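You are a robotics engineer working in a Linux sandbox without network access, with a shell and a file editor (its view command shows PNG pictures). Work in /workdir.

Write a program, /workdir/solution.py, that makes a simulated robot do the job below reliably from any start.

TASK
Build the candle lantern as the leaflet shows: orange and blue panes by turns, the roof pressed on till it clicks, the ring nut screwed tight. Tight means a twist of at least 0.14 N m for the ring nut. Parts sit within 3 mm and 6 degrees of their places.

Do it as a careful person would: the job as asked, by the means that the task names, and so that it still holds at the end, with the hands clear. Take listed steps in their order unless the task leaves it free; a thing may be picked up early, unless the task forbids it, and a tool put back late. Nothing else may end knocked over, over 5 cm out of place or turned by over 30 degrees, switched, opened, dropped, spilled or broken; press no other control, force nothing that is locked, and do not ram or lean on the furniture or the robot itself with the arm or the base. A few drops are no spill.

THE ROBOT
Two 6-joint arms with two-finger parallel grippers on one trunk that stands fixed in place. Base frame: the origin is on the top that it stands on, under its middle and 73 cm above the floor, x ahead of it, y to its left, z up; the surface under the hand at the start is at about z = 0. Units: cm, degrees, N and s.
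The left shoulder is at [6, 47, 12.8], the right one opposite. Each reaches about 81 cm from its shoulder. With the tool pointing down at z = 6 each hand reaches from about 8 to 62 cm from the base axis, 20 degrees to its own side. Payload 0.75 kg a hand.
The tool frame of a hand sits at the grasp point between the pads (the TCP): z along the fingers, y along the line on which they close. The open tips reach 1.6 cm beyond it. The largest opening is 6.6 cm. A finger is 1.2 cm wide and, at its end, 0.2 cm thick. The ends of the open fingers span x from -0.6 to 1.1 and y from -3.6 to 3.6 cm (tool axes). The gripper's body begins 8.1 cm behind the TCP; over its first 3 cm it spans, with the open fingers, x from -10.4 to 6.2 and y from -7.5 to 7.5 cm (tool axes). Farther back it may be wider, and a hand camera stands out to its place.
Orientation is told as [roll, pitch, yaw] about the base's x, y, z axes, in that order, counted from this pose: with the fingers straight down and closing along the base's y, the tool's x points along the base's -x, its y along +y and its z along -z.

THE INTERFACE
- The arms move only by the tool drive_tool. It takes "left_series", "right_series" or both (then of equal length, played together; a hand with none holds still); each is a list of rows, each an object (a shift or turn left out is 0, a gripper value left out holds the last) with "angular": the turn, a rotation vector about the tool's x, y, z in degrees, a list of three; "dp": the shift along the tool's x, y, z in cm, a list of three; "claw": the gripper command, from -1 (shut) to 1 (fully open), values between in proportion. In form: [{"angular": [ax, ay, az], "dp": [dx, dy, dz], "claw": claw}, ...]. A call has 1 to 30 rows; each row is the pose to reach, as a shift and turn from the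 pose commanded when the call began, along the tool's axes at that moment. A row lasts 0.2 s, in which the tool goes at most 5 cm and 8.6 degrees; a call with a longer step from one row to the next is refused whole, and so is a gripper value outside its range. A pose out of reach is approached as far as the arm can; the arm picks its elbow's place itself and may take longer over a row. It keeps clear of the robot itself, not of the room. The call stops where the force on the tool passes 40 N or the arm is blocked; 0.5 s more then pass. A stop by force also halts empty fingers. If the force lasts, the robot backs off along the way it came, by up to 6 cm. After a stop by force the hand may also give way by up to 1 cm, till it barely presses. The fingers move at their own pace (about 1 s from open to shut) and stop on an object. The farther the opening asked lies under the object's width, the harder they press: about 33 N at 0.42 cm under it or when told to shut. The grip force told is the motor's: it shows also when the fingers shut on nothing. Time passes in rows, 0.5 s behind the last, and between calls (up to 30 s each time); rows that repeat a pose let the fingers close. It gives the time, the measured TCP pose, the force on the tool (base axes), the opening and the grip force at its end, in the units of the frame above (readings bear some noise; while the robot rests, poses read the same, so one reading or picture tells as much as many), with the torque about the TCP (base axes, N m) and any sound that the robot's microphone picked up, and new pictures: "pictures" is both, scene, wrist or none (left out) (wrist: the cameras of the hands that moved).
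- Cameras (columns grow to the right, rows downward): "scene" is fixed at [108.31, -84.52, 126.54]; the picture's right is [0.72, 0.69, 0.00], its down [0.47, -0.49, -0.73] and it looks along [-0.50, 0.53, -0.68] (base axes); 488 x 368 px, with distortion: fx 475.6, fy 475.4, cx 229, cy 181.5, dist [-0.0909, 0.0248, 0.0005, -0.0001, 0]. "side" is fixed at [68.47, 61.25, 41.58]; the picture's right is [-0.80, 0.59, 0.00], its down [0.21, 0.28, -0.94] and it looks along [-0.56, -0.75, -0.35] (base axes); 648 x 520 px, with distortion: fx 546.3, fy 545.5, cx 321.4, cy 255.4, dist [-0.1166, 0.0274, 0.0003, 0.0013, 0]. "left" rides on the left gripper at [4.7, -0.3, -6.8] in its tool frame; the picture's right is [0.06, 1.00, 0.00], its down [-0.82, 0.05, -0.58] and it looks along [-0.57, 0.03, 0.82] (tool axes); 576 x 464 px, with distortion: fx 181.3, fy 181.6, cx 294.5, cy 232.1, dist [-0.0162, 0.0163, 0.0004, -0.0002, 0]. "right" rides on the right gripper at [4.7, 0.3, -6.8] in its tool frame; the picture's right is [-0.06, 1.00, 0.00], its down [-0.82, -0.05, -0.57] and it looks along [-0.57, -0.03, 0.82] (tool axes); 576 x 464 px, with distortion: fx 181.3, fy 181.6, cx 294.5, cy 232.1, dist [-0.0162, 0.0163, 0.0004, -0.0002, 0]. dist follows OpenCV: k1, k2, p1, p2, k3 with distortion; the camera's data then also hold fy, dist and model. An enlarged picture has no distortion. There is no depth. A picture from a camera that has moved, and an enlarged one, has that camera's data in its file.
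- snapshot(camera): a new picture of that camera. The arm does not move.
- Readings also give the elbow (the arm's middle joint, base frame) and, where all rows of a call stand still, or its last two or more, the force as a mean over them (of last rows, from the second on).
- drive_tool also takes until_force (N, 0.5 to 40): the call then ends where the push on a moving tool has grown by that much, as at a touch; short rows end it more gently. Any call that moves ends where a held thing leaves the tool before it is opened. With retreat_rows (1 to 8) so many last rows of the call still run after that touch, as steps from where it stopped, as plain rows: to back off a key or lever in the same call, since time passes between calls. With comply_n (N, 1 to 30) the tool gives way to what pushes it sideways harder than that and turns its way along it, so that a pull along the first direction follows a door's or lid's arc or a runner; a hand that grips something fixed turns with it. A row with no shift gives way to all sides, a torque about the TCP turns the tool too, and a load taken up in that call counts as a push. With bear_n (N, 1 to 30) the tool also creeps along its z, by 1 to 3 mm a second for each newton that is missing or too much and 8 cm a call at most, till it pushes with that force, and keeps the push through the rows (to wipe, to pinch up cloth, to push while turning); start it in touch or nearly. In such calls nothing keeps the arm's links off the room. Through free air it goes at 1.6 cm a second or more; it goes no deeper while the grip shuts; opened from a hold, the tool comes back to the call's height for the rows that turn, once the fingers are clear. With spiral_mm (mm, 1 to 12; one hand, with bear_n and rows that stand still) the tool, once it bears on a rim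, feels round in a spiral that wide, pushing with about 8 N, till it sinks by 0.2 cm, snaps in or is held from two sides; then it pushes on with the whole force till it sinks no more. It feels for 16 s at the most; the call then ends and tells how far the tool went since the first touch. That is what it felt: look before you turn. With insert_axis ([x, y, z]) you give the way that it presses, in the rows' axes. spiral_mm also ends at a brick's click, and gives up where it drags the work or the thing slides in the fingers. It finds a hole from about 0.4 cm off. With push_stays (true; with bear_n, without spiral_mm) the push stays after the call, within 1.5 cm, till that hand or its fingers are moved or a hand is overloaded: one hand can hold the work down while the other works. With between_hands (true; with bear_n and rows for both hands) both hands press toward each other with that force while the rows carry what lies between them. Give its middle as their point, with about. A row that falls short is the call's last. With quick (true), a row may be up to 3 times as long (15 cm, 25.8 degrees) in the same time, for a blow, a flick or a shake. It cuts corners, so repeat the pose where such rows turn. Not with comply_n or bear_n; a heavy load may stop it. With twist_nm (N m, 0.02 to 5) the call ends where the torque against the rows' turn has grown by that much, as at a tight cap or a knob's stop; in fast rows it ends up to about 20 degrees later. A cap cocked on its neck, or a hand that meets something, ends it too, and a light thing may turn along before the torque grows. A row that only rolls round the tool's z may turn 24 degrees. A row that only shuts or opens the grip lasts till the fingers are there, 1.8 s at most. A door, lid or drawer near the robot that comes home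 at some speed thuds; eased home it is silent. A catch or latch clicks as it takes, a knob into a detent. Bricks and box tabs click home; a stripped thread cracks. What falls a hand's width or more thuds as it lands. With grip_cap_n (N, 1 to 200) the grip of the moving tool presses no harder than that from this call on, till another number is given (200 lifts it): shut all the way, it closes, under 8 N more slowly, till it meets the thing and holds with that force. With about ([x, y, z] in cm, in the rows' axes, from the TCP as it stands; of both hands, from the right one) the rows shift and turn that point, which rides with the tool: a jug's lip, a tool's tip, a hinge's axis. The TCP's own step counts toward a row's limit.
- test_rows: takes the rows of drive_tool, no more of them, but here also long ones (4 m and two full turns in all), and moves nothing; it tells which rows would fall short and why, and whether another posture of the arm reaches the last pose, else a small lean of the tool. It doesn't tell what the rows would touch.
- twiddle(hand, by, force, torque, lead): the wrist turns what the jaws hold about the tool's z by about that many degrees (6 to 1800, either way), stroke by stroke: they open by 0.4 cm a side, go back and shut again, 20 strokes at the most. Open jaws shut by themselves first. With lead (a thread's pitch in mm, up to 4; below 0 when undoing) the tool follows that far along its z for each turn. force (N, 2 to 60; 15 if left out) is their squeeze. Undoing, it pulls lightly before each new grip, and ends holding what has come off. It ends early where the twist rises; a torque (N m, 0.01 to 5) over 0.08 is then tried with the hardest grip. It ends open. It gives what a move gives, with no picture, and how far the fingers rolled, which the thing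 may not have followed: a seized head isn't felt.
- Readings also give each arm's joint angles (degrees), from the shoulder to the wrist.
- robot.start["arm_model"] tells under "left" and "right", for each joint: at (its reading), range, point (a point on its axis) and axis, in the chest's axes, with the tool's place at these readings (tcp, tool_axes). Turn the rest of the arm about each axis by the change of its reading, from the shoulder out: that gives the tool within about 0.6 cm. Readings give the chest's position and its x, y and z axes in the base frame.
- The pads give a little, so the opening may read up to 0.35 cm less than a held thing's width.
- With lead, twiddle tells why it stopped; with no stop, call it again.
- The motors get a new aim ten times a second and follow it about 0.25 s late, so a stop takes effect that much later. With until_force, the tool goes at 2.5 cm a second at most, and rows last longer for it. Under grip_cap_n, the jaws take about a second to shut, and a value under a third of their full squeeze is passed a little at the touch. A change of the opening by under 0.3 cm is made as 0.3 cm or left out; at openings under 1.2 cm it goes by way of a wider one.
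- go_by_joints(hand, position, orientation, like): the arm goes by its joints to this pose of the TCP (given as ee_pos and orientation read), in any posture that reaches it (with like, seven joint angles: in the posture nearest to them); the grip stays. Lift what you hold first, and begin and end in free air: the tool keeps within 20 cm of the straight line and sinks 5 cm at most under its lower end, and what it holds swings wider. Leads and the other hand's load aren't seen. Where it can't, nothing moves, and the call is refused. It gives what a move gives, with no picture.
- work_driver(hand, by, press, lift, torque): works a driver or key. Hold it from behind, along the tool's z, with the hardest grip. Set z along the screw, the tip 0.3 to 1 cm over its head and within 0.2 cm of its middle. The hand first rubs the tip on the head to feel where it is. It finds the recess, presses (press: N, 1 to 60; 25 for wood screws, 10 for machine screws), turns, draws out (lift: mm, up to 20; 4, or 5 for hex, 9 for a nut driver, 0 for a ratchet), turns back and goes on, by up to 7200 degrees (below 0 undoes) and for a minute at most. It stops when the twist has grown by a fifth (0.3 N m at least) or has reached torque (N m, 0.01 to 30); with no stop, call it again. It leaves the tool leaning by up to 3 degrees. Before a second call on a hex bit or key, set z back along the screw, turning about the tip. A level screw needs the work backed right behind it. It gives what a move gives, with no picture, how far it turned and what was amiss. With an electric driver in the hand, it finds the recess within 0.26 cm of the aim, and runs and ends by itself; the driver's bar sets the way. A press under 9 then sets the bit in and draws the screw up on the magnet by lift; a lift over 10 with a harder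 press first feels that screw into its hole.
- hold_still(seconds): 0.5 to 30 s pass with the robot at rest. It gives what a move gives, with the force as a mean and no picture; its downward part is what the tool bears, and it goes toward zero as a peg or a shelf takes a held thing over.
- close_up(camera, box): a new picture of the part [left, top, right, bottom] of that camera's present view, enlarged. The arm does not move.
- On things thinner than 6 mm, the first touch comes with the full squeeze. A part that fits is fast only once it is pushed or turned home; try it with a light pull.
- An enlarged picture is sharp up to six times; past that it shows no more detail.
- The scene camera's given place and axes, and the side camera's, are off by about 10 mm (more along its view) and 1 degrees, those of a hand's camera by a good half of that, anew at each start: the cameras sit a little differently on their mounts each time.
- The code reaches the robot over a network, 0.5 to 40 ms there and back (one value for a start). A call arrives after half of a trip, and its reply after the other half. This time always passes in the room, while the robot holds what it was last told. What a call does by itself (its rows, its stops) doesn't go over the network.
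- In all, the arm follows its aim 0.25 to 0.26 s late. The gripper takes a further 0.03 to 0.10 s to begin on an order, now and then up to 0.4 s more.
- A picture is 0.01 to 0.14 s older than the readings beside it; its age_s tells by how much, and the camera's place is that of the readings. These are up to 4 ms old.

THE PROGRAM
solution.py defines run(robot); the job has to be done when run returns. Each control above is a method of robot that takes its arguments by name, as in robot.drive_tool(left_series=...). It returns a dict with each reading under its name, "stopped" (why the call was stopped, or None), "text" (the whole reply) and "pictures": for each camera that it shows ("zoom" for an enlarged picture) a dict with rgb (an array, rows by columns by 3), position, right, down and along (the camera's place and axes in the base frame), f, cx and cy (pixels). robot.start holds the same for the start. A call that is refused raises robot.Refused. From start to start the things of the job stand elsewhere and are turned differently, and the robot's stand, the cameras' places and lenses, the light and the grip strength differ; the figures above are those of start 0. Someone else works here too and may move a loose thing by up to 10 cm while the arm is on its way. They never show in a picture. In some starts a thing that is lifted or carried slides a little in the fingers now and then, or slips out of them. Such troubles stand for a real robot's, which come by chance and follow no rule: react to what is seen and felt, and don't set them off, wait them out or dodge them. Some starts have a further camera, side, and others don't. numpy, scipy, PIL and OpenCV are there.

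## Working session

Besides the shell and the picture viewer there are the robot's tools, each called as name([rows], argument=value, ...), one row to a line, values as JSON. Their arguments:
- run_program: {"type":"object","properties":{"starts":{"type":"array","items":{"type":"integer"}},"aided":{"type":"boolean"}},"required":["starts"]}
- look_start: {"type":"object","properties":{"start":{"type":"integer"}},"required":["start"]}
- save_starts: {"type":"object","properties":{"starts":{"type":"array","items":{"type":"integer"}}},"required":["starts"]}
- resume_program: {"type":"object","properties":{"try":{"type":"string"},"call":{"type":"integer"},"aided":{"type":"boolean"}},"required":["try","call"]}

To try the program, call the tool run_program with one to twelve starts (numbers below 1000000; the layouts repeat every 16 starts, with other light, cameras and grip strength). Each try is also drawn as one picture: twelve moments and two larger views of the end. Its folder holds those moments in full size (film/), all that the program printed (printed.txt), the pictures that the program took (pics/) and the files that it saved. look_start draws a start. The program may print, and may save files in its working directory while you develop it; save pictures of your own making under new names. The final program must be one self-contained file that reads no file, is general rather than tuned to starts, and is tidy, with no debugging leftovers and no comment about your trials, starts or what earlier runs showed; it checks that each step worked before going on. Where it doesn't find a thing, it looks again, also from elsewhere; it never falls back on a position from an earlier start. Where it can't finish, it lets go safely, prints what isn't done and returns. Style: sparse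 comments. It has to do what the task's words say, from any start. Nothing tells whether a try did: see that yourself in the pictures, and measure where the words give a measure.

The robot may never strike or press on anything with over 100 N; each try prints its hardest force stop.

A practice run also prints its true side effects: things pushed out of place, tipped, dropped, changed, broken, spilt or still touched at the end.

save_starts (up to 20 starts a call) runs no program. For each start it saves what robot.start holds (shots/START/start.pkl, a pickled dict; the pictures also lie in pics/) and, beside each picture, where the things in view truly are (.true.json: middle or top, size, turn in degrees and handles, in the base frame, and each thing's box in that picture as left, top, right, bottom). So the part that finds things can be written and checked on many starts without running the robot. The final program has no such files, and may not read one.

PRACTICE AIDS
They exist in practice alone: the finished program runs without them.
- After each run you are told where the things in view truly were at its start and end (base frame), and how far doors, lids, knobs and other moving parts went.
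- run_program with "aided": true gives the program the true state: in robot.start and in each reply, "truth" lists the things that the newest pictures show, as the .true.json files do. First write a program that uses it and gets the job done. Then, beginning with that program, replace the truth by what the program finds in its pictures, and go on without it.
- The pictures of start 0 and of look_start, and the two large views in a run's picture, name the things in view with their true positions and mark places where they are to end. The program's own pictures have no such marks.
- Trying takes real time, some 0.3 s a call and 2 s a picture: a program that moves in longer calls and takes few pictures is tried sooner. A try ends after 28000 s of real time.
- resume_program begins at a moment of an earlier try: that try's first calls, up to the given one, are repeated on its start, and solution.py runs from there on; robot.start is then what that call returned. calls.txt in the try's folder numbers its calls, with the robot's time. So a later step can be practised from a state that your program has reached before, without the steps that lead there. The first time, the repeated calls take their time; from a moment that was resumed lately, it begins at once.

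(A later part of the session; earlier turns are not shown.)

```bash
cd /workdir && ls -la . src tmp runs | head -120 && wc -l src/*.py
```

```text
.:
total 100
drwxr-xr-x  9 agent agent 4096 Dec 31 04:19 .
drwxr-xr-x 22 root  root  4096 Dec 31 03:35 ..
drwxr-xr-x  2 agent agent 4096 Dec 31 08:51 __pycache__
-rw-r--r--  1 agent agent 1640 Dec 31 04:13 batch.py
-rw-r--r--  1 agent agent 2356 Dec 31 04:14 batch2.py
-rw-r--r--  1 agent agent 2152 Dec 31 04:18 colstat.py
-rw-r--r--  1 agent agent 5999 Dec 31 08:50 dev.py
-rw-r--r--  1 agent agent 1601 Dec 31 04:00 devlib.py
-rw-r--r--  1 agent agent  722 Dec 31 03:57 fitarm.py
-rw-r--r--  1 agent agent 1941 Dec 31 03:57 fitarm2.py
-rw-r--r--  1 agent agent 2627 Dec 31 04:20 fitdims.py
-rw-r--r--  1 agent agent 3838 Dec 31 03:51 fitframe.py
-rw-r--r--  1 agent agent 2532 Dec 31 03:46 lab.py
-rw-r--r--  1 agent agent  718 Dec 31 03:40 mont.py
-rw-r--r--  1 agent agent 2006 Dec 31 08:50 offline.py
drwxr-xr-x  2 agent agent 4096 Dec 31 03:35 pics
-rw-r--r--  1 agent agent 1236 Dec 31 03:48 plot.py
drwxr-xr-x 38 agent agent 4096 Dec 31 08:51 runs
drwxr-xr-x 18 agent agent 4096 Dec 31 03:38 shots
-rw-r--r--  1 agent agent  630 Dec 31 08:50 solution.py
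drwxr-xr-x  2 agent agent 4096 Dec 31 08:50 src
drwxr-xr-x  3 agent agent 4096 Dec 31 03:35 start0
drwxr-xr-x  3 agent agent 4096 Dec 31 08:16 tmp

runs:
total 152
drwxr-xr-x 38 agent agent 4096 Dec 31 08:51 .
drwxr-xr-x  9 agent agent 4096 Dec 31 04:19 ..
drwxr-xr-x  4 agent agent 4096 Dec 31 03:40 002_start0
drwxr-xr-x  4 agent agent 4096 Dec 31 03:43 003_start0
drwxr-xr-x  4 agent agent 4096 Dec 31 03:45 004_start0
drwxr-xr-x  4 agent agent 4096 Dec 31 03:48 005_start0
drwxr-xr-x  4 agent agent 4096 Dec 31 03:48 005_start5
drwxr-xr-x  4 agent agent 4096 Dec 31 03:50 006_start0
drwxr-xr-x  4 agent agent 4096 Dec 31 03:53 007_start13
drwxr-xr-x  4 agent agent 4096 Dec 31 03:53 007_start4
drwxr-xr-x  4 agent agent 4096 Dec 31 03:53 007_start7
drwxr-xr-x  4 agent agent 4096 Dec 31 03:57 008_start13
drwxr-xr-x  4 agent agent 4096 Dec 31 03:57 008_start4
drwxr-xr-x  4 agent agent 4096 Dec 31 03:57 008_start7
drwxr-xr-x  4 agent agent 4096 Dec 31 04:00 009_start1
drwxr-xr-x  4 agent agent 4096 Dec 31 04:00 009_start15
drwxr-xr-x  4 agent agent 4096 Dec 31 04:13 010_start7
drwxr-xr-x  4 agent agent 4096 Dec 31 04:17 011_start0
drwxr-xr-x  4 agent agent 4096 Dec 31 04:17 011_start12
drwxr-xr-x  4 agent agent 4096 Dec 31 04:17 011_start13
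drwxr-xr-x  4 agent agent 4096 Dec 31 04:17 011_start15
drwxr-xr-x  4 agent agent 4096 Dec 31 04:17 011_start2
drwxr-xr-x  4 agent agent 4096 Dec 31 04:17 011_start5
drwxr-xr-x  4 agent agent 4096 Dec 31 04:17 011_start6
drwxr-xr-x  4 agent agent 4096 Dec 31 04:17 011_start9
drwxr-xr-x  4 agent agent 4096 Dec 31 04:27 012_start3
drwxr-xr-x  4 agent agent 4096 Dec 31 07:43 013_start3
drwxr-xr-x  4 agent agent 4096 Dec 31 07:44 014_start3
drwxr-xr-x  4 agent agent 4096 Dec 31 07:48 015_start2
drwxr-xr-x  4 agent agent 4096 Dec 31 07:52 015_start3
drwxr-xr-x  4 agent agent 4096 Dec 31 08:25 016_start3
drwxr-xr-x  4 agent agent 4096 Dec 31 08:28 017_start3
drwxr-xr-x  4 agent agent 4096 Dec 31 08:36 018_start3
drwxr-xr-x  4 agent agent 4096 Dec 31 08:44 019_start3
drwxr-xr-x  4 agent agent 4096 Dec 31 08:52 020_start1
drwxr-xr-x  4 agent agent 4096 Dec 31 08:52 020_start12
drwxr-xr-x  4 agent agent 4096 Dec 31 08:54 020_start4
drwxr-xr-x  4 agent agent 4096 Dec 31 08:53 020_start8

src:
total 100
drwxr-xr-x 2 agent agent  4096 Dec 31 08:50 .
drwxr-xr-x 9 agent agent  4096 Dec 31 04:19 ..
-rw-r--r-- 1 agent agent  1881 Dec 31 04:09 a_geom.py
-rw-r--r-- 1 agent agent  2101 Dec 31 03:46 b_kin.py
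-rw-r--r-- 1 agent agent 13666 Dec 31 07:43 c_vision.py
-rw-r--r-- 1 agent agent  4879 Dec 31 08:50 d_shapes.py
-rw-r--r-- 1 agent agent  3463 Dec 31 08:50 e_belief.py
-rw-r--r-- 1 agent agent 12960 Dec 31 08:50 f_hand.py
-rw-r--r-- 1 agent agent  8668 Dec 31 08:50 g_scene.py
-rw-r--r-- 1 agent agent 10326 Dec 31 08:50 h_search.py
-rw-r--r-- 1 agent agent 12391 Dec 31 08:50 i_handle.py

tmp:
total 11988
drwxr-xr-x 3 agent agent    4096 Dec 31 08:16 .
drwxr-xr-x 9 agent agent    4096 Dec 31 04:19 ..
-rw-r--r-- 1 agent agent    1112 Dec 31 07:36 b.py
-rw-r--r-- 1 agent agent     461 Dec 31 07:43 c.py
-rw-r--r-- 1 agent agent   47006 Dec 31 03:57 cal13.pkl
-rw-r--r-- 1 agent agent   46994 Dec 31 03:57 cal4.pkl
-rw-r--r-- 1 agent agent   47006 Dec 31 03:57 cal7.pkl
-rw-r--r-- 1 agent agent    3104 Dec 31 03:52 frame.pkl
-rw-r--r-- 1 agent agent 1719209 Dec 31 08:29 m.png
-rw-r--r-- 1 agent agent 1329901 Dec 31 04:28 m1.png
-rw-r--r-- 1 agent agent 2282326 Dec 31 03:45 m2.png
-rw-r--r-- 1 agent agent 1788303 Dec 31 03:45 m3.png
-rw-r--r-- 1 agent agent 4968364 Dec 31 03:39 scenes.png
-rw-r--r-- 1 agent agent    3467 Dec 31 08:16 sol_upto_roof.py
drwxr-xr-x 2 agent agent    4096 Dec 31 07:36 src_ctx2
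-rw-r--r-- 1 agent agent     370 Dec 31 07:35 v.py
   83 src/a_geom.py
   49 src/b_kin.py
  262 src/c_vision.py
   94 src/d_shapes.py
   86 src/e_belief.py
  259 src/f_hand.py
  165 src/g_scene.py
  191 src/h_search.py
  238 src/i_handle.py
 1427 total
```

```bash
cd /workdir && cat src/a_geom.py src/b_kin.py src/c_vision.py
```

```text
"""Build the candle lantern: holder, candle, orange panes, blue panes, roof, ring nut.

Lengths are in cm, angles in degrees, poses are 4x4 matrices.
"""
from collections import namedtuple
from functools import cached_property, lru_cache
from itertools import product

import cv2
import numpy as np
from scipy.spatial import ConvexHull
from scipy.spatial.transform import Rotation

X, Y, Z = np.eye(3)
norm = np.linalg.norm


def turn(axis, angle):
    return cv2.Rodrigues(np.asarray(axis, float) * np.radians(angle))[0]


def pose(p=(0, 0, 0), R=None):
    T = np.eye(4)
    T[:3, 3] = p
    if R is not None:
        T[:3, :3] = R
    return T


def spin(axis, angle):
    return pose(R=turn(axis, angle))


def flat(x, y, yaw=0.0, z=0.0):
    return pose((x, y, z), turn(Z, yaw))


def inv(T):
    return pose(-T[:3, :3].T @ T[:3, 3], T[:3, :3].T)


def apply(T, points):
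    return np.asarray(points, float) @ T[:3, :3].T + T[:3, 3]


def rotvec(R):
    return Rotation.from_matrix(R[:3, :3]).as_rotvec(degrees=True)


def screw(d):
    return pose(d[:3], turn(d[3:], 1.0))


def unscrew(T):
    return np.r_[T[:3, 3], rotvec(T)]


def adjoint(T):
    """Takes a small shift and turn in T's own axes to the axes that T is given in."""
    R = T[:3, :3]
    return np.block([[R, np.radians(np.cross(T[:3, 3], R.T).T)], [np.zeros((3, 3)), R]])


def heading(v):
    return np.degrees(np.arctan2(v[1], v[0]))


def toward(angle):
    return np.array([np.cos(np.radians(angle)), np.sin(np.radians(angle)), 0.0])


def wrap(angle, period=360.0):
    return (angle + period / 2) % period - period / 2


def angle_between(a, b):
    return np.degrees(np.arctan2(norm(np.cross(a, b)), np.dot(a, b)))


def align(a, b):
    """The smallest rotation that takes direction a to direction b."""
    axis = np.cross(a, b)
    return turn(axis / max(norm(axis), 1e-12), angle_between(a, b))


# ---------------------------------------------------------------- arm kinematics

DOWN = np.diag([-1.0, 1.0, -1.0])
UPPER_ARM, FOREARM, HAND = 30.594, 30.0, 19.97
UPPER_ARM_LEAN = 11.31
JOINT_RANGE = np.array([[-175, 175], [-104, 70], [2, 178], [-175, 175], [-105, 126], [-175, 175]], float)
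TOOL_IN_WRIST = np.array([[0.0, 0.0, 1.0], [0.0, 1.0, 0.0], [-1.0, 0.0, 0.0]])


def down(yaw):
    return turn(Z, yaw) @ DOWN


class Kinematics:
    """Joints: waist, shoulder, elbow, forearm roll, wrist pitch, wrist roll."""

    def __init__(self, shoulder):
        self.shoulder = np.asarray(shoulder, float)

    def chain(self, q):
        """Tool pose, with a point and the direction of each joint axis."""
        R1 = turn(Z, q[0])
        elbow = self.shoulder + R1 @ turn(Y, q[1] + UPPER_ARM_LEAN) @ Z * UPPER_ARM
        R3 = R1 @ turn(Y, q[1] + q[2] - 90)
        wrist = elbow + R3 @ X * FOREARM
        R4 = R3 @ turn(X, q[3])
        R6 = R4 @ turn(Y, q[4]) @ turn(X, q[5])
        points = np.array([self.shoulder, self.shoulder, elbow, wrist, wrist, wrist])
        axes = np.array([Z, R1[:, 1], R1[:, 1], R3[:, 0], R4[:, 1], R6[:, 0]])
        return pose(wrist + R6[:, 0] * HAND, R6 @ TOOL_IN_WRIST), points, axes

    def forward(self, q):
        return self.chain(q)[0]

    def inverse(self, T):
        """Joint angles with the elbow up and the wrist bent down, or None."""
        v = T[:3, 3] - HAND * T[:3, 2] - self.shoulder
        reach = norm(v)
        cosine = (reach ** 2 - UPPER_ARM ** 2 - FOREARM ** 2) / (2 * UPPER_ARM * FOREARM)
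        if abs(cosine) >= 1:
            return None
        bend = np.arccos(cosine)
        lean = np.arctan2(norm(v[:2]), v[2]) - np.arctan2(FOREARM * np.sin(bend), UPPER_ARM + FOREARM * cosine)
        q = [heading(v), np.degrees(lean) - UPPER_ARM_LEAN, np.degrees(bend) + UPPER_ARM_LEAN]
        M = (turn(Z, q[0]) @ turn(Y, q[1] + q[2] - 90)).T @ T[:3, :3] @ TOOL_IN_WRIST.T
        wrist = np.arctan2(M[1, 0], -M[2, 0]), np.arccos(np.clip(M[0, 0], -1, 1)), np.arctan2(M[0, 1], M[0, 2])
        return np.r_[q, np.degrees(wrist)]


# ---------------------------------------------------------------- pictures and outline fitting

def ramp(value, middle, width):
    return np.clip((value - middle) / (2 * width) + 0.5, 0, 1)


Fit = namedtuple('Fit', 'pose information share count')


class View:
    """An undistorted picture with its log colour ratios, counted from the table's colour (`cast`)."""

    def __init__(self, picture, cast=(0.0, 0.0)):
        rgb = np.asarray(picture['rgb'])
        self.f, self.centre = picture['f'], np.array([picture['cx'], picture['cy']])
        self.height, self.width = rgb.shape[:2]
        if picture.get('dist') is not None:
            K = np.array([[self.f, 0, self.centre[0]], [0, self.f, self.centre[1]], [0, 0, 1]])
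            raw = K.copy()
            raw[1, 1] = picture.get('fy', self.f)
            maps = cv2.initUndistortRectifyMap(raw, np.array(picture['dist'], float), None, K,
                                               (self.width, self.height), cv2.CV_32FC1)
            rgb = cv2.remap(rgb, *maps, cv2.INTER_LINEAR, borderMode=cv2.BORDER_REPLICATE)
        axes = np.array([picture['right'], picture['down'], picture['along']], float).T
        self.read = pose(picture['position'], Rotation.from_matrix(axes).as_matrix())
        self.rgb, self.colours = rgb, {}
        log = np.log(cv2.GaussianBlur(rgb.astype(np.float32), (0, 0), 0.7) + 12)
        self.light = log[..., 1]
        self.red = log[..., 0] - self.light - np.float32(cast[0])
        self.blue = log[..., 2] - self.light + 0.13 * (self.light - 5) - np.float32(cast[1])

    def project(self, points):
        points = np.asarray(points, float)
        return self.centre + self.f * points[..., :2] / np.maximum(points[..., 2:], 0.3)

    def rays(self, pixels):
        xy = (np.asarray(pixels, float) - self.centre) / self.f
        return np.concatenate([xy, np.ones_like(xy[..., :1])], -1)

    def inside(self, pixels, margin=1):
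        return ((pixels >= margin) & (pixels < [self.width - 1 - margin, self.height - 1 - margin])).all(-1)

    def colour(self, name):
        """How surely each pixel has this colour, from 0 to 1. Wax in the shade is no more than 'pale'."""
        if name not in self.colours:
            red, blue, light = self.red, self.blue, self.light
            warm = red + 0.28 * np.minimum(blue, 0)
            self.colours[name] = {
                'green': lambda: ramp(-red, 0.27, 0.14) * ramp(-blue, -0.36, 0.1),
                'orange': lambda: np.maximum(ramp(warm + 0.2 * np.clip(blue, 0, 0.2), 0.11, 0.08), ramp(red, 0.3, 0.06)),
                'blue': lambda: ramp(blue, 0.3, 0.2),
                'brass': lambda: ramp(-blue, 0.24, 0.16) * ramp(-warm, -0.15, 0.06),
                'wax': lambda: ramp(blue - red, 0.12, 0.06) * ramp(light, 4.7, 0.15) * self.colour('pale'),
                'pale': lambda: ramp(-np.abs(red + 0.04), -0.24, 0.06) * ramp(-np.abs(blue + 0.03), -0.37, 0.08) * ramp(light, 4.15, 0.2),
            }[name]()
        return self.colours[name]


def sample(image, pixels):
    pixels = np.asarray(pixels, np.float32)
    return cv2.remap(image, pixels[..., 0], pixels[..., 1], cv2.INTER_LINEAR, borderMode=cv2.BORDER_REPLICATE)


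def table_colour(view):
    spots = np.stack(np.meshgrid(np.arange(10, 38), np.arange(-40, 40), 0), -1).reshape(-1, 3)
    pixels = view.project(apply(inv(view.read), spots))
    pixels = pixels[view.inside(pixels) & (pixels[:, 1] < 0.45 * view.height)][None]
    red, blue = sample(view.red, pixels), sample(view.blue, pixels)
    wood = (np.abs(red - 0.13) < 0.15) & (np.abs(blue + 0.2) < 0.15)
    return (np.median(red[wood]), np.median(blue[wood])) if wood.sum() > 50 else (0.13, -0.2)


class Solid:
    """A union of convex pieces, each given by its corners."""

    def __init__(self, pieces):
        self.pieces = [np.asarray(piece, float) for piece in pieces]
        self.points = np.vstack(self.pieces)
        self.starts = np.cumsum([0] + [len(piece) for piece in self.pieces])
        self.middle = (self.points.min(0) + self.points.max(0)) / 2
        self.radius = norm(self.points - self.middle, axis=1).max()

    @cached_property
    def hulls(self):
        return [ConvexHull(piece) for piece in self.pieces]

    @cached_property
    def planes(self):
        planes = [np.unique(hull.equations.round(4), axis=0) for hull in self.hulls]
        return np.vstack(planes), np.cumsum([0] + [len(p) for p in planes[:-1]])

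    @cached_property
    def skin(self):
        """Points spread over the surface, about 1.3 cm apart."""
        points = []
        for hull in self.hulls:
            for a, b, c in hull.points[hull.simplices]:
                n = int(max(norm(a - b), norm(b - c), norm(c - a)) / 0.9) + 1
                i, j = np.triu_indices(n + 1)
                points.append(a + np.outer(i / n, b - a) + np.outer((n - j) / n, c - a))
        points = np.vstack([self.points] + points)
        return points[np.unique(np.round(points / 1.3), axis=0, return_index=True)[1]]

    def distance(self, points):
        """Lower bound on each point's distance from the solid; negative inside."""
        planes, starts = self.planes
        return np.maximum.reduceat(points @ planes[:, :3].T + planes[:, 3], starts, axis=1).min(1)

    def hides(self, eye, points):
        """Which of the points lie behind the solid as seen from `eye`."""
        planes, starts = self.planes
        first, last = planes[:, :3] @ eye + planes[:, 3], points @ planes[:, :3].T + planes[:, 3]
        crossing = first / np.where(first == last, 1e-9, first - last)
        enter = np.where(first > 0, np.where(last < first, crossing, 2), 0)
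        leave = np.where((first <= 0) & (last > 0), crossing, 1)
        return (np.maximum.reduceat(enter, starts, axis=1) < np.minimum.reduceat(leave, starts, axis=1)).any(1)

    def outlines(self, view, T):
        points = apply(T, self.points)
        pixels = np.clip(view.project(points), -2e4, 2e4)
        loops = [a + cv2.convexHull(pixels[a:b].astype(np.float32), returnPoints=False)[:, 0]
                 for a, b in zip(self.starts, self.starts[1:]) if points[a:b, 2].max() > 0.3]
        return points, pixels, loops

    def mask(self, view, T, outlines=None):
        _, pixels, loops = outlines or self.outlines(view, T)
        mask = np.zeros((view.height, view.width), np.uint8)
        for loop in loops:
            cv2.fillConvexPoly(mask, np.round(pixels[loop] * 16).astype(np.int32), 1, cv2.LINE_8, 4)
        return mask

    def contour(self, view, T, spacing):
        """Points on the silhouette (in the solid's axes), their pixels and outward normals, and the mask."""
        outlines = points, pixels, loops = self.outlines(view, T)
        mask = self.mask(view, T, outlines).astype(np.float32)
        if not loops:
            return np.zeros((0, 3)), np.zeros((0, 2)), np.zeros((0, 2)), mask
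        a, b = np.concatenate(loops), np.concatenate([np.roll(loop, -1) for loop in loops])
        along = pixels[b] - pixels[a]
        length = np.maximum(norm(along, axis=1), 1e-6)
        ends = np.cumsum(np.minimum(length, 1000))
        marks = np.arange(spacing / 2, ends[-1], spacing)
        k = np.searchsorted(ends, marks)
        share = 1 - (ends[k] - marks) / np.minimum(length[k], 1000)
        a, b = a[k], b[k]
        share = share * points[a, 2] / (share * points[a, 2] + (1 - share) * points[b, 2])
        own = self.points[a] + (self.points[b] - self.points[a]) * share[:, None]
        seen = apply(T, own)
        at = view.project(seen)
        normal = along[k][:, ::-1] * [1, -1] / length[k, None]
        keep = view.inside(at, 3) & (seen[:, 2] > 0.5)
        if keep.any():
            keep[keep] = sample(mask, at[keep, None] + normal[keep, None] * np.array([[1.6], [3.0]])).max(1) < 0.3
        return own[keep], at[keep], normal[keep], mask


def peak(curves):
    """Sub-sample place of each row's maximum."""
    k = np.clip(curves.argmax(1), 1, curves.shape[1] - 2)
    before, top, after = (curves[np.arange(len(k)), k + i] for i in (-1, 0, 1))
    bend = np.minimum(before - 2 * top + after, -1e-6)
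    return k + np.clip(0.5 * (before - after) / bend, -1, 1), top


def edge_curves(view, solid, T, colour, hidden, reach):
    """Points on the silhouette, with how much of an edge the picture shows at each step along their normals."""
    own, at, normal, mask = solid.contour(view, T, 5.0)
    step = max(1.0, reach / 10)
    if len(own):
        beside = view.rays(at[:, None] + normal[:, None] * np.array([[-3.0], [3.0]]) * step) * apply(T, own)[:, 2, None, None]
        keep = ~hidden(beside.reshape(-1, 3)).reshape(-1, 2).any(1)
        own, at, normal = own[keep], at[keep], normal[keep]
    if len(own) < 8:
        return None
    shifts, half = int(np.ceil(reach / step)) + 1, 4 if reach < 4 else 7
    line = at[:, None] + normal[:, None] * step * np.arange(-shifts - half, shifts + half + 1)[:, None]
    template = sample(mask, line[:, shifts:shifts + 2 * half + 1])
    template[:, half - 1:half + 2] = [1, 0.5, 0]
    window = np.exp(-(np.arange(-half, half + 1) / (0.7 * half)) ** 2)
    template = (template - (template @ window / window.sum())[:, None]) * window
    template /= np.abs(template).sum(1, keepdims=True) / 2

    def correlate(image, kernel):
        profiles = np.lib.stride_tricks.sliding_window_view(sample(image, line), 2 * half + 1, axis=1)
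        return np.einsum('ns...k,nk->ns...', profiles, kernel)

    if colour == 'wax':
        change = norm(correlate(np.dstack([1.2 * view.light, 6 * view.red, 4 * view.blue]), template), axis=2)
        curves = np.tanh(change) * correlate(view.colour('pale'), np.maximum(template, 0)) ** 2
    else:
        curves = correlate(view.colour(colour), template)
    return own, at, normal, curves, step


def consensus(curves, slopes, offset, stiffness):
    """The small change of pose that puts the most points on edges."""
    random, (count, width) = np.random.default_rng(0), curves.shape
    votes = np.pad(np.tanh(curves / 0.45), ((0, 0), (1, 1))) * min(1.0, 40 / count)
    best, spread = np.zeros(6), np.linalg.inv(stiffness + slopes.T @ slopes / count / (width / 4) ** 2)
    for _ in range(4):
        steps = np.vstack([best, best + random.standard_normal((400, 6)) @ np.linalg.cholesky(spread).T])
        places = np.clip(np.round(steps @ slopes.T + (width + 1) / 2), 0, width + 1).astype(int)
        score = votes[np.arange(count), places].sum(1) - 0.5 * ((steps + offset) @ stiffness * (steps + offset)).sum(1)
        elite = steps[np.argsort(-score)[:16]]
        best, spread = elite[0], 0.8 * np.cov(elite.T) + 0.1 * spread
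    return best


def fit_outline(view, solid, start, colour, hidden, prior, spread, reach):
    """Refine a solid's pose in the camera's axes; `spread` is the prior's covariance in the solid's own axes."""
    stiffness = np.eye(7) / 0.6 ** 2
    stiffness[:6, :6] = np.linalg.inv(spread)
    T, swell = start, 0.0
    grain = np.clip(view.f / max(apply(T, solid.middle)[2], 3.0) / 28, 1.0, 2.0)
    ratio = max(reach / (3 * grain), 1.3)

    def slopes():
        seen = apply(T, own)
        slope = view.f / seen[:, 2:] * np.c_[normal, -(normal * seen[:, :2]).sum(1) / seen[:, 2]] @ T[:3, :3]
        return np.c_[slope, np.radians(np.cross(own, slope)), np.ones(len(own))]

    for stage, reach in enumerate(3 * grain * np.r_[np.geomspace(ratio, 1, 2 + int(2.5 * np.log(ratio))), 1]):
        edges = edge_curves(view, solid, T, colour, hidden, reach)
        if edges is None:
            return Fit(T, np.zeros((6, 6)), 0.0, 0)
        own, at, normal, curves, step = edges
        count, half = len(own), curves.shape[1] // 2
        expected, scale = np.zeros(count), reach / 3.75
        if reach > 5 and stage < 2:
            J = slopes()[:, :6] / step
            guess = consensus(curves, J, unscrew(inv(prior) @ T), stiffness[:6, :6])
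            T, expected, scale = T @ screw(guess), J @ guess, 0.6 * scale
        place, strength = peak(curves / (1 + (0.8 * (np.arange(-half, half + 1) - expected[:, None]) / half) ** 2))
        found = at + normal * ((place - half) * step)[:, None]
        trust = ramp(strength, 0.3, 0.15) * min(1.0, 80 / count)
        for _ in range(4):
            miss, J = ((found - view.project(apply(T, own))) * normal).sum(1) - swell, slopes()
            weight = trust / (scale ** 2 + miss ** 2)
            information = J.T @ (J * weight[:, None])
            offset = np.r_[unscrew(inv(prior) @ T), swell]
            change = np.linalg.solve(information + stiffness, J.T @ (weight * miss) - stiffness @ offset)
            T, swell = T @ screw(change[:6]), swell + change[6]
    share = np.mean((strength > 0.25) & (np.abs(miss) < 1.8 * grain))
    shared = information[6, :6]
    return Fit(T, information[:6, :6] - np.outer(shared, shared) / (information + stiffness)[6, 6], share, count)


def overlap_shift(view, solid, T, image, reach):
    """Swing the solid about the camera to where its mask best covers the colour."""
    shrink = max(1.0, reach / 25)
    small = dict(dsize=None, fx=1 / shrink, fy=1 / shrink, interpolation=cv2.INTER_AREA)
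    mask = cv2.resize(solid.mask(view, T).astype(np.float32), **small)
    if mask.sum() < 1:
        return T, 0.0
    pad = int(reach / shrink)
    gain = cv2.copyMakeBorder(cv2.resize(image - 0.4, **small), pad, pad, pad, pad, cv2.BORDER_CONSTANT)
    _, best, _, place = cv2.minMaxLoc(cv2.matchTemplate(gain, mask, cv2.TM_CCORR))
    middle = apply(T, solid.middle)
    moved = view.rays(view.project(middle) + (np.array(place) - pad) * shrink)
    return pose(R=align(middle, moved)) @ T, best * shrink ** 2
```

```bash
cd /workdir && cat src/d_shapes.py src/e_belief.py
```

```text
# ---------------------------------------------------------------- shapes (origin under the middle, z up)

def box(xs, ys, zs):
    return [(x, y, z) for x in xs for y in ys for z in zs]


def lathe(*profile, sides=24):
    return [toward(360 * k / sides) * r + Z * z for r, z in profile for k in range(sides)]


def hexagon(*profile):
    return [toward(30 + 60 * k) * a / np.cos(np.pi / 6) + Z * z for a, z in profile for k in range(6)]


def around(pieces):
    return [apply(spin(Z, 60 * k), piece) for k in range(6) for piece in pieces]


def corner_strip(section, sign):
    return [(a, sign * s, z) for a, z in section for s in (2.51, a * np.tan(np.pi / 6))]


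def ring(radius, tube, height, segments=16):
    def section(k):
        out = turn(Y, 360 * k / segments) @ X
        return [Z * height + out * (radius + tube * c) + Y * tube * s for c, s, _ in map(toward, range(0, 360, 45))]
    return [section(k) + section(k + 1) for k in range(segments)]


FLOOR, FRAME_TOP, RAIL_TOP, SLOT_APOTHEM = 1.4, 11.5, 11.2, 5.72
PEG_TOP, CUP_FLOOR, HOLDER_TOP, CANDLE_TOP, PANE_HEIGHT = 2.9, 3.4, 5.2, 5.48, 10.0
PANE_PITCH, RACK_FLOOR = 4.0, 0.6
ROOF_SEAT, CHIMNEY_TOP, STUD_TOP, RING_MIDDLE = 10.7, 7.37, 8.4, 3.22

STILE = (6.12, FLOOR), (5.92, FLOOR), (5.92, RAIL_TOP), (6.04, FRAME_TOP), (6.12, FRAME_TOP)
LIP = (5.32, FLOOR), (5.53, FLOOR), (5.53, RAIL_TOP), (5.39, FRAME_TOP), (5.32, FRAME_TOP)
FRAME = Solid([hexagon((6.93, 0), (6.93, 0.7), (6.38, FLOOR))] + around(
    [corner_strip(section, sign) for section in (STILE, LIP) for sign in (1, -1)]
    + [box((5.92, 6.12), (-2.51, 2.51), zs) for zs in ((FLOOR, 2.3), (10.4, RAIL_TOP))]
    + [np.add(lathe((0.23, FLOOR), (0.23, 11.1), (0.09, 11.4), sides=8), (SLOT_APOTHEM, 3.3, 0))]))
HOLDER = Solid([lathe((1.59, 0), (1.59, 1.85), (1.18, 2.25)), lathe((1.18, 2.25), (1.18, 3.05)),
                lathe((1.18, 3.05), (1.44, 3.4), (1.44, HOLDER_TOP))])
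CANDLE = Solid([lathe((1.1, 0), (1.1, CANDLE_TOP), (0.15, 5.8))])
CANDLE_END = Solid([lathe((1.1, CANDLE_TOP - 0.1), (1.1, CANDLE_TOP))])
PANE = Solid([box((-2.95, 2.95), (-0.15, 0.15), (0, PANE_HEIGHT))])
RACK = Solid([box((-3.6, 3.6), (-5.4, 5.4), (0, 2.6))])
ROOF = Solid([hexagon((6.6, 0), (6.6, 0.7)), hexagon((7.07, 0.7), (7.07, 0.92), (1.6, 4.6)),
              lathe((1.88, 4.0), (1.88, 6.97), (1.5, CHIMNEY_TOP))])
NUT = Solid([lathe((1.34, 0), (1.34, 1.4), (0.55, 1.87), sides=16)] + ring(1.41, 0.245, RING_MIDDLE))

FRAME_BULK = Solid([hexagon((6.93, 0), (6.93, FLOOR))] + around([box((5.5, 6.12), (-3.3, 3.3), (0, FRAME_TOP))]))
ROOF_BULK = Solid([hexagon((7.05, 0), (7.05, 1.2), (1.6, 4.6)), lathe((1.9, 4), (1.9, STUD_TOP), sides=8)])
HOLDER_BULK = Solid([lathe((1.65, 0), (1.55, HOLDER_TOP), sides=8)])
CANDLE_BULK = Solid([lathe((1.15, 0), (1.15, 6.3), sides=8)])
NUT_BULK = Solid([lathe((1.4, 0), (1.4, 1.9), sides=8), box((-1.7, 1.7), (-0.25, 0.25), (1.9, 4.9))])

Kind = namedtuple('Kind', 'name colour shape bulk rests')


def standing(yaws, z=0.0):
    return [flat(0, 0, yaw, z) for yaw in yaws]


def lying(shape, radius, yaws=range(0, 360, 20), rolls=(0,)):
    laid = pose((-shape.middle[2], 0, radius), np.c_[Y, Z, X])
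    return [spin(Z, yaw) @ laid @ spin(Z, roll) for yaw in yaws for roll in rolls]


KINDS = [Kind('frame', 'green', FRAME, FRAME_BULK, standing(range(0, 60, 10))),
         Kind('roof', 'green', ROOF, ROOF_BULK, standing(range(0, 60, 10))),
         Kind('candle holder', 'brass', HOLDER, HOLDER_BULK, standing([0]) + lying(HOLDER, 1.55)),
         Kind('ring nut', 'brass', NUT, NUT_BULK, standing(range(0, 180, 30)) + lying(NUT, 1.35, rolls=(0, -40, 40))),
         Kind('candle', 'wax', CANDLE, CANDLE_BULK, standing([0]) + lying(CANDLE, 1.1))]
PANE_RESTS = standing(range(0, 180, 12), RACK_FLOOR) + lying(PANE, 0.15, range(0, 180, 12))

ARM_FOOT = [lathe((10.5, 0), (10.5, 2), sides=8), lathe((7.5, 0), (7, 9), (4.5, 16), sides=8)]
FIXTURES = Solid([lathe((5.0, 0), (5.0, 5.5), sides=12), lathe((4.0, 0), (3.5, 11), sides=12),
                  lathe((2.3, 10), sides=8) + list(np.add(lathe((2.6, 60), sides=8), (-9, 0, 0)))]
                 + [np.add(piece, (6, y, 0)) for piece in ARM_FOOT for y in (47, -47)])
LEAFLET = Solid([box((-35, -12), (-23, 23), (0,)) + box((-35, -22), (-23, 23), (27,))])

PALM = Solid([box((-3, 3), (-7.5, 7.5), (-11.3, -8.1)), box((3, 6.2), (-2, 2), (-11.3, -5.6)),
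              box((-10.4, -3), (-3, 3), (-15.5, -9)), box((-3.2, 3.2), (-3.2, 3.2), (-22, -11.3))])
LINK = Solid([box((-FOREARM, 1), (-2.6, 2.6), (-2.6, 2.6))])


@lru_cache(maxsize=256)
def fingers(opening):
    """Both fingers in the tool's axes."""
    section = box((-0.3, 0.75), (0, 0.25), (1.6,)) + box((-2.0, 2.2), (0, 3.7), (-5.4,))
    pieces = [section, box((-2.0, 2.2), (0, 4.0), (-8.1, -5.4))]
    return Solid([np.add(piece, (0, opening / 2, 0)) * (1, sign, 1) for piece in pieces for sign in (1, -1)])


# ---------------------------------------------------------------- what is known, and how well

class Unknown:
    """Six estimated numbers: a pose, or the offsets of an arm's joints."""

    def __init__(self, belief, value, spread):
        self.belief, self.value = belief, value
        self.span = slice(6 * len(belief.unknowns), 6 * len(belief.unknowns) + 6)
        belief.unknowns.append(self)
        belief.covariance = np.pad(belief.covariance, (0, 6))
        self.loosen(spread)

    def shift(self, step):
        self.value = self.value + step if self.value.ndim == 1 else self.value @ screw(step)

    def loosen(self, spread, axes=np.eye(3), keep=1.0):
        """Add doubt along and about `axes` (columns, in its own axes); `keep` scales what was there."""
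        covariance, both = self.belief.covariance, np.kron(np.eye(2), axes)
        covariance[self.span] *= keep
        covariance[:, self.span] *= keep
        covariance[self.span, self.span] += both @ np.diag(np.square(spread)) @ both.T

    def jacobian(self, twists):
        J = np.zeros((6, len(self.belief.covariance)))
        J[:, self.span] = twists
        return J


class Belief:
    """A Kalman filter over the arms' calibration and the poses of the things."""

    def __init__(self):
        self.unknowns, self.covariance = [], np.zeros((0, 0))

    def predict(self, eye, thing):
        """A thing's pose in a camera's axes, its covariance and its Jacobian. Both come as (pose, Jacobian)."""
        H = adjoint(inv(thing[0])) @ (thing[1] - eye[1])
        return inv(eye[0]) @ thing[0], H @ self.covariance @ H.T, H

    def update(self, H, spread, shift, information):
        gain = self.covariance @ H.T
        step = gain @ np.linalg.solve(spread, shift)
        self.covariance -= gain @ np.linalg.solve(np.eye(6) + information @ spread, information) @ gain.T
        self.covariance = (self.covariance + self.covariance.T) / 2
        for unknown in self.unknowns:
            unknown.shift(step[unknown.span])


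class Thing:
    """A part or a rack. Its pose is kept relative to its parent: the table (None), a hand or another thing."""

    def __init__(self, belief, kind):
        self.name, self.colour, self.shape, self.bulk, self.rests = kind
        self.place, self.parent, self.found = Unknown(belief, np.eye(4), np.zeros(6)), None, False
        self.slot = None

    @property
    def pose(self):
        return self.place.value if self.parent is None else self.parent.pose @ self.place.value

    @property
    def middle(self):
        return apply(self.pose, self.shape.middle)

    @property
    def upright(self):
        return self.pose[2, 2] > 0.8

    def linearised(self):
        T = self.pose
        J = self.place.jacobian(adjoint(T))
        return T, J if self.parent is None else J + self.parent.linearised()[1]

    def put(self, parent, T, spread):
        self.parent, self.place.value, self.found = parent, T, True
        self.doubt(spread, keep=0.0)

    def doubt(self, spread, keep=1.0):
        """The spread is given in the parent's axes. Panes lean a little in their slots, and the nut rocks and rolls."""
        self.place.loosen(spread, self.place.value[:3, :3].T, keep)
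        if any(spread) and self.shape is PANE:
            self.place.loosen((0, 0, 0, 0.7, 0.4, 0))
        if any(spread) and self.shape is NUT:
            self.place.loosen((0, 0.12, 0, 2, 0, 2 * spread[5] if self.parent is None else 0))
```

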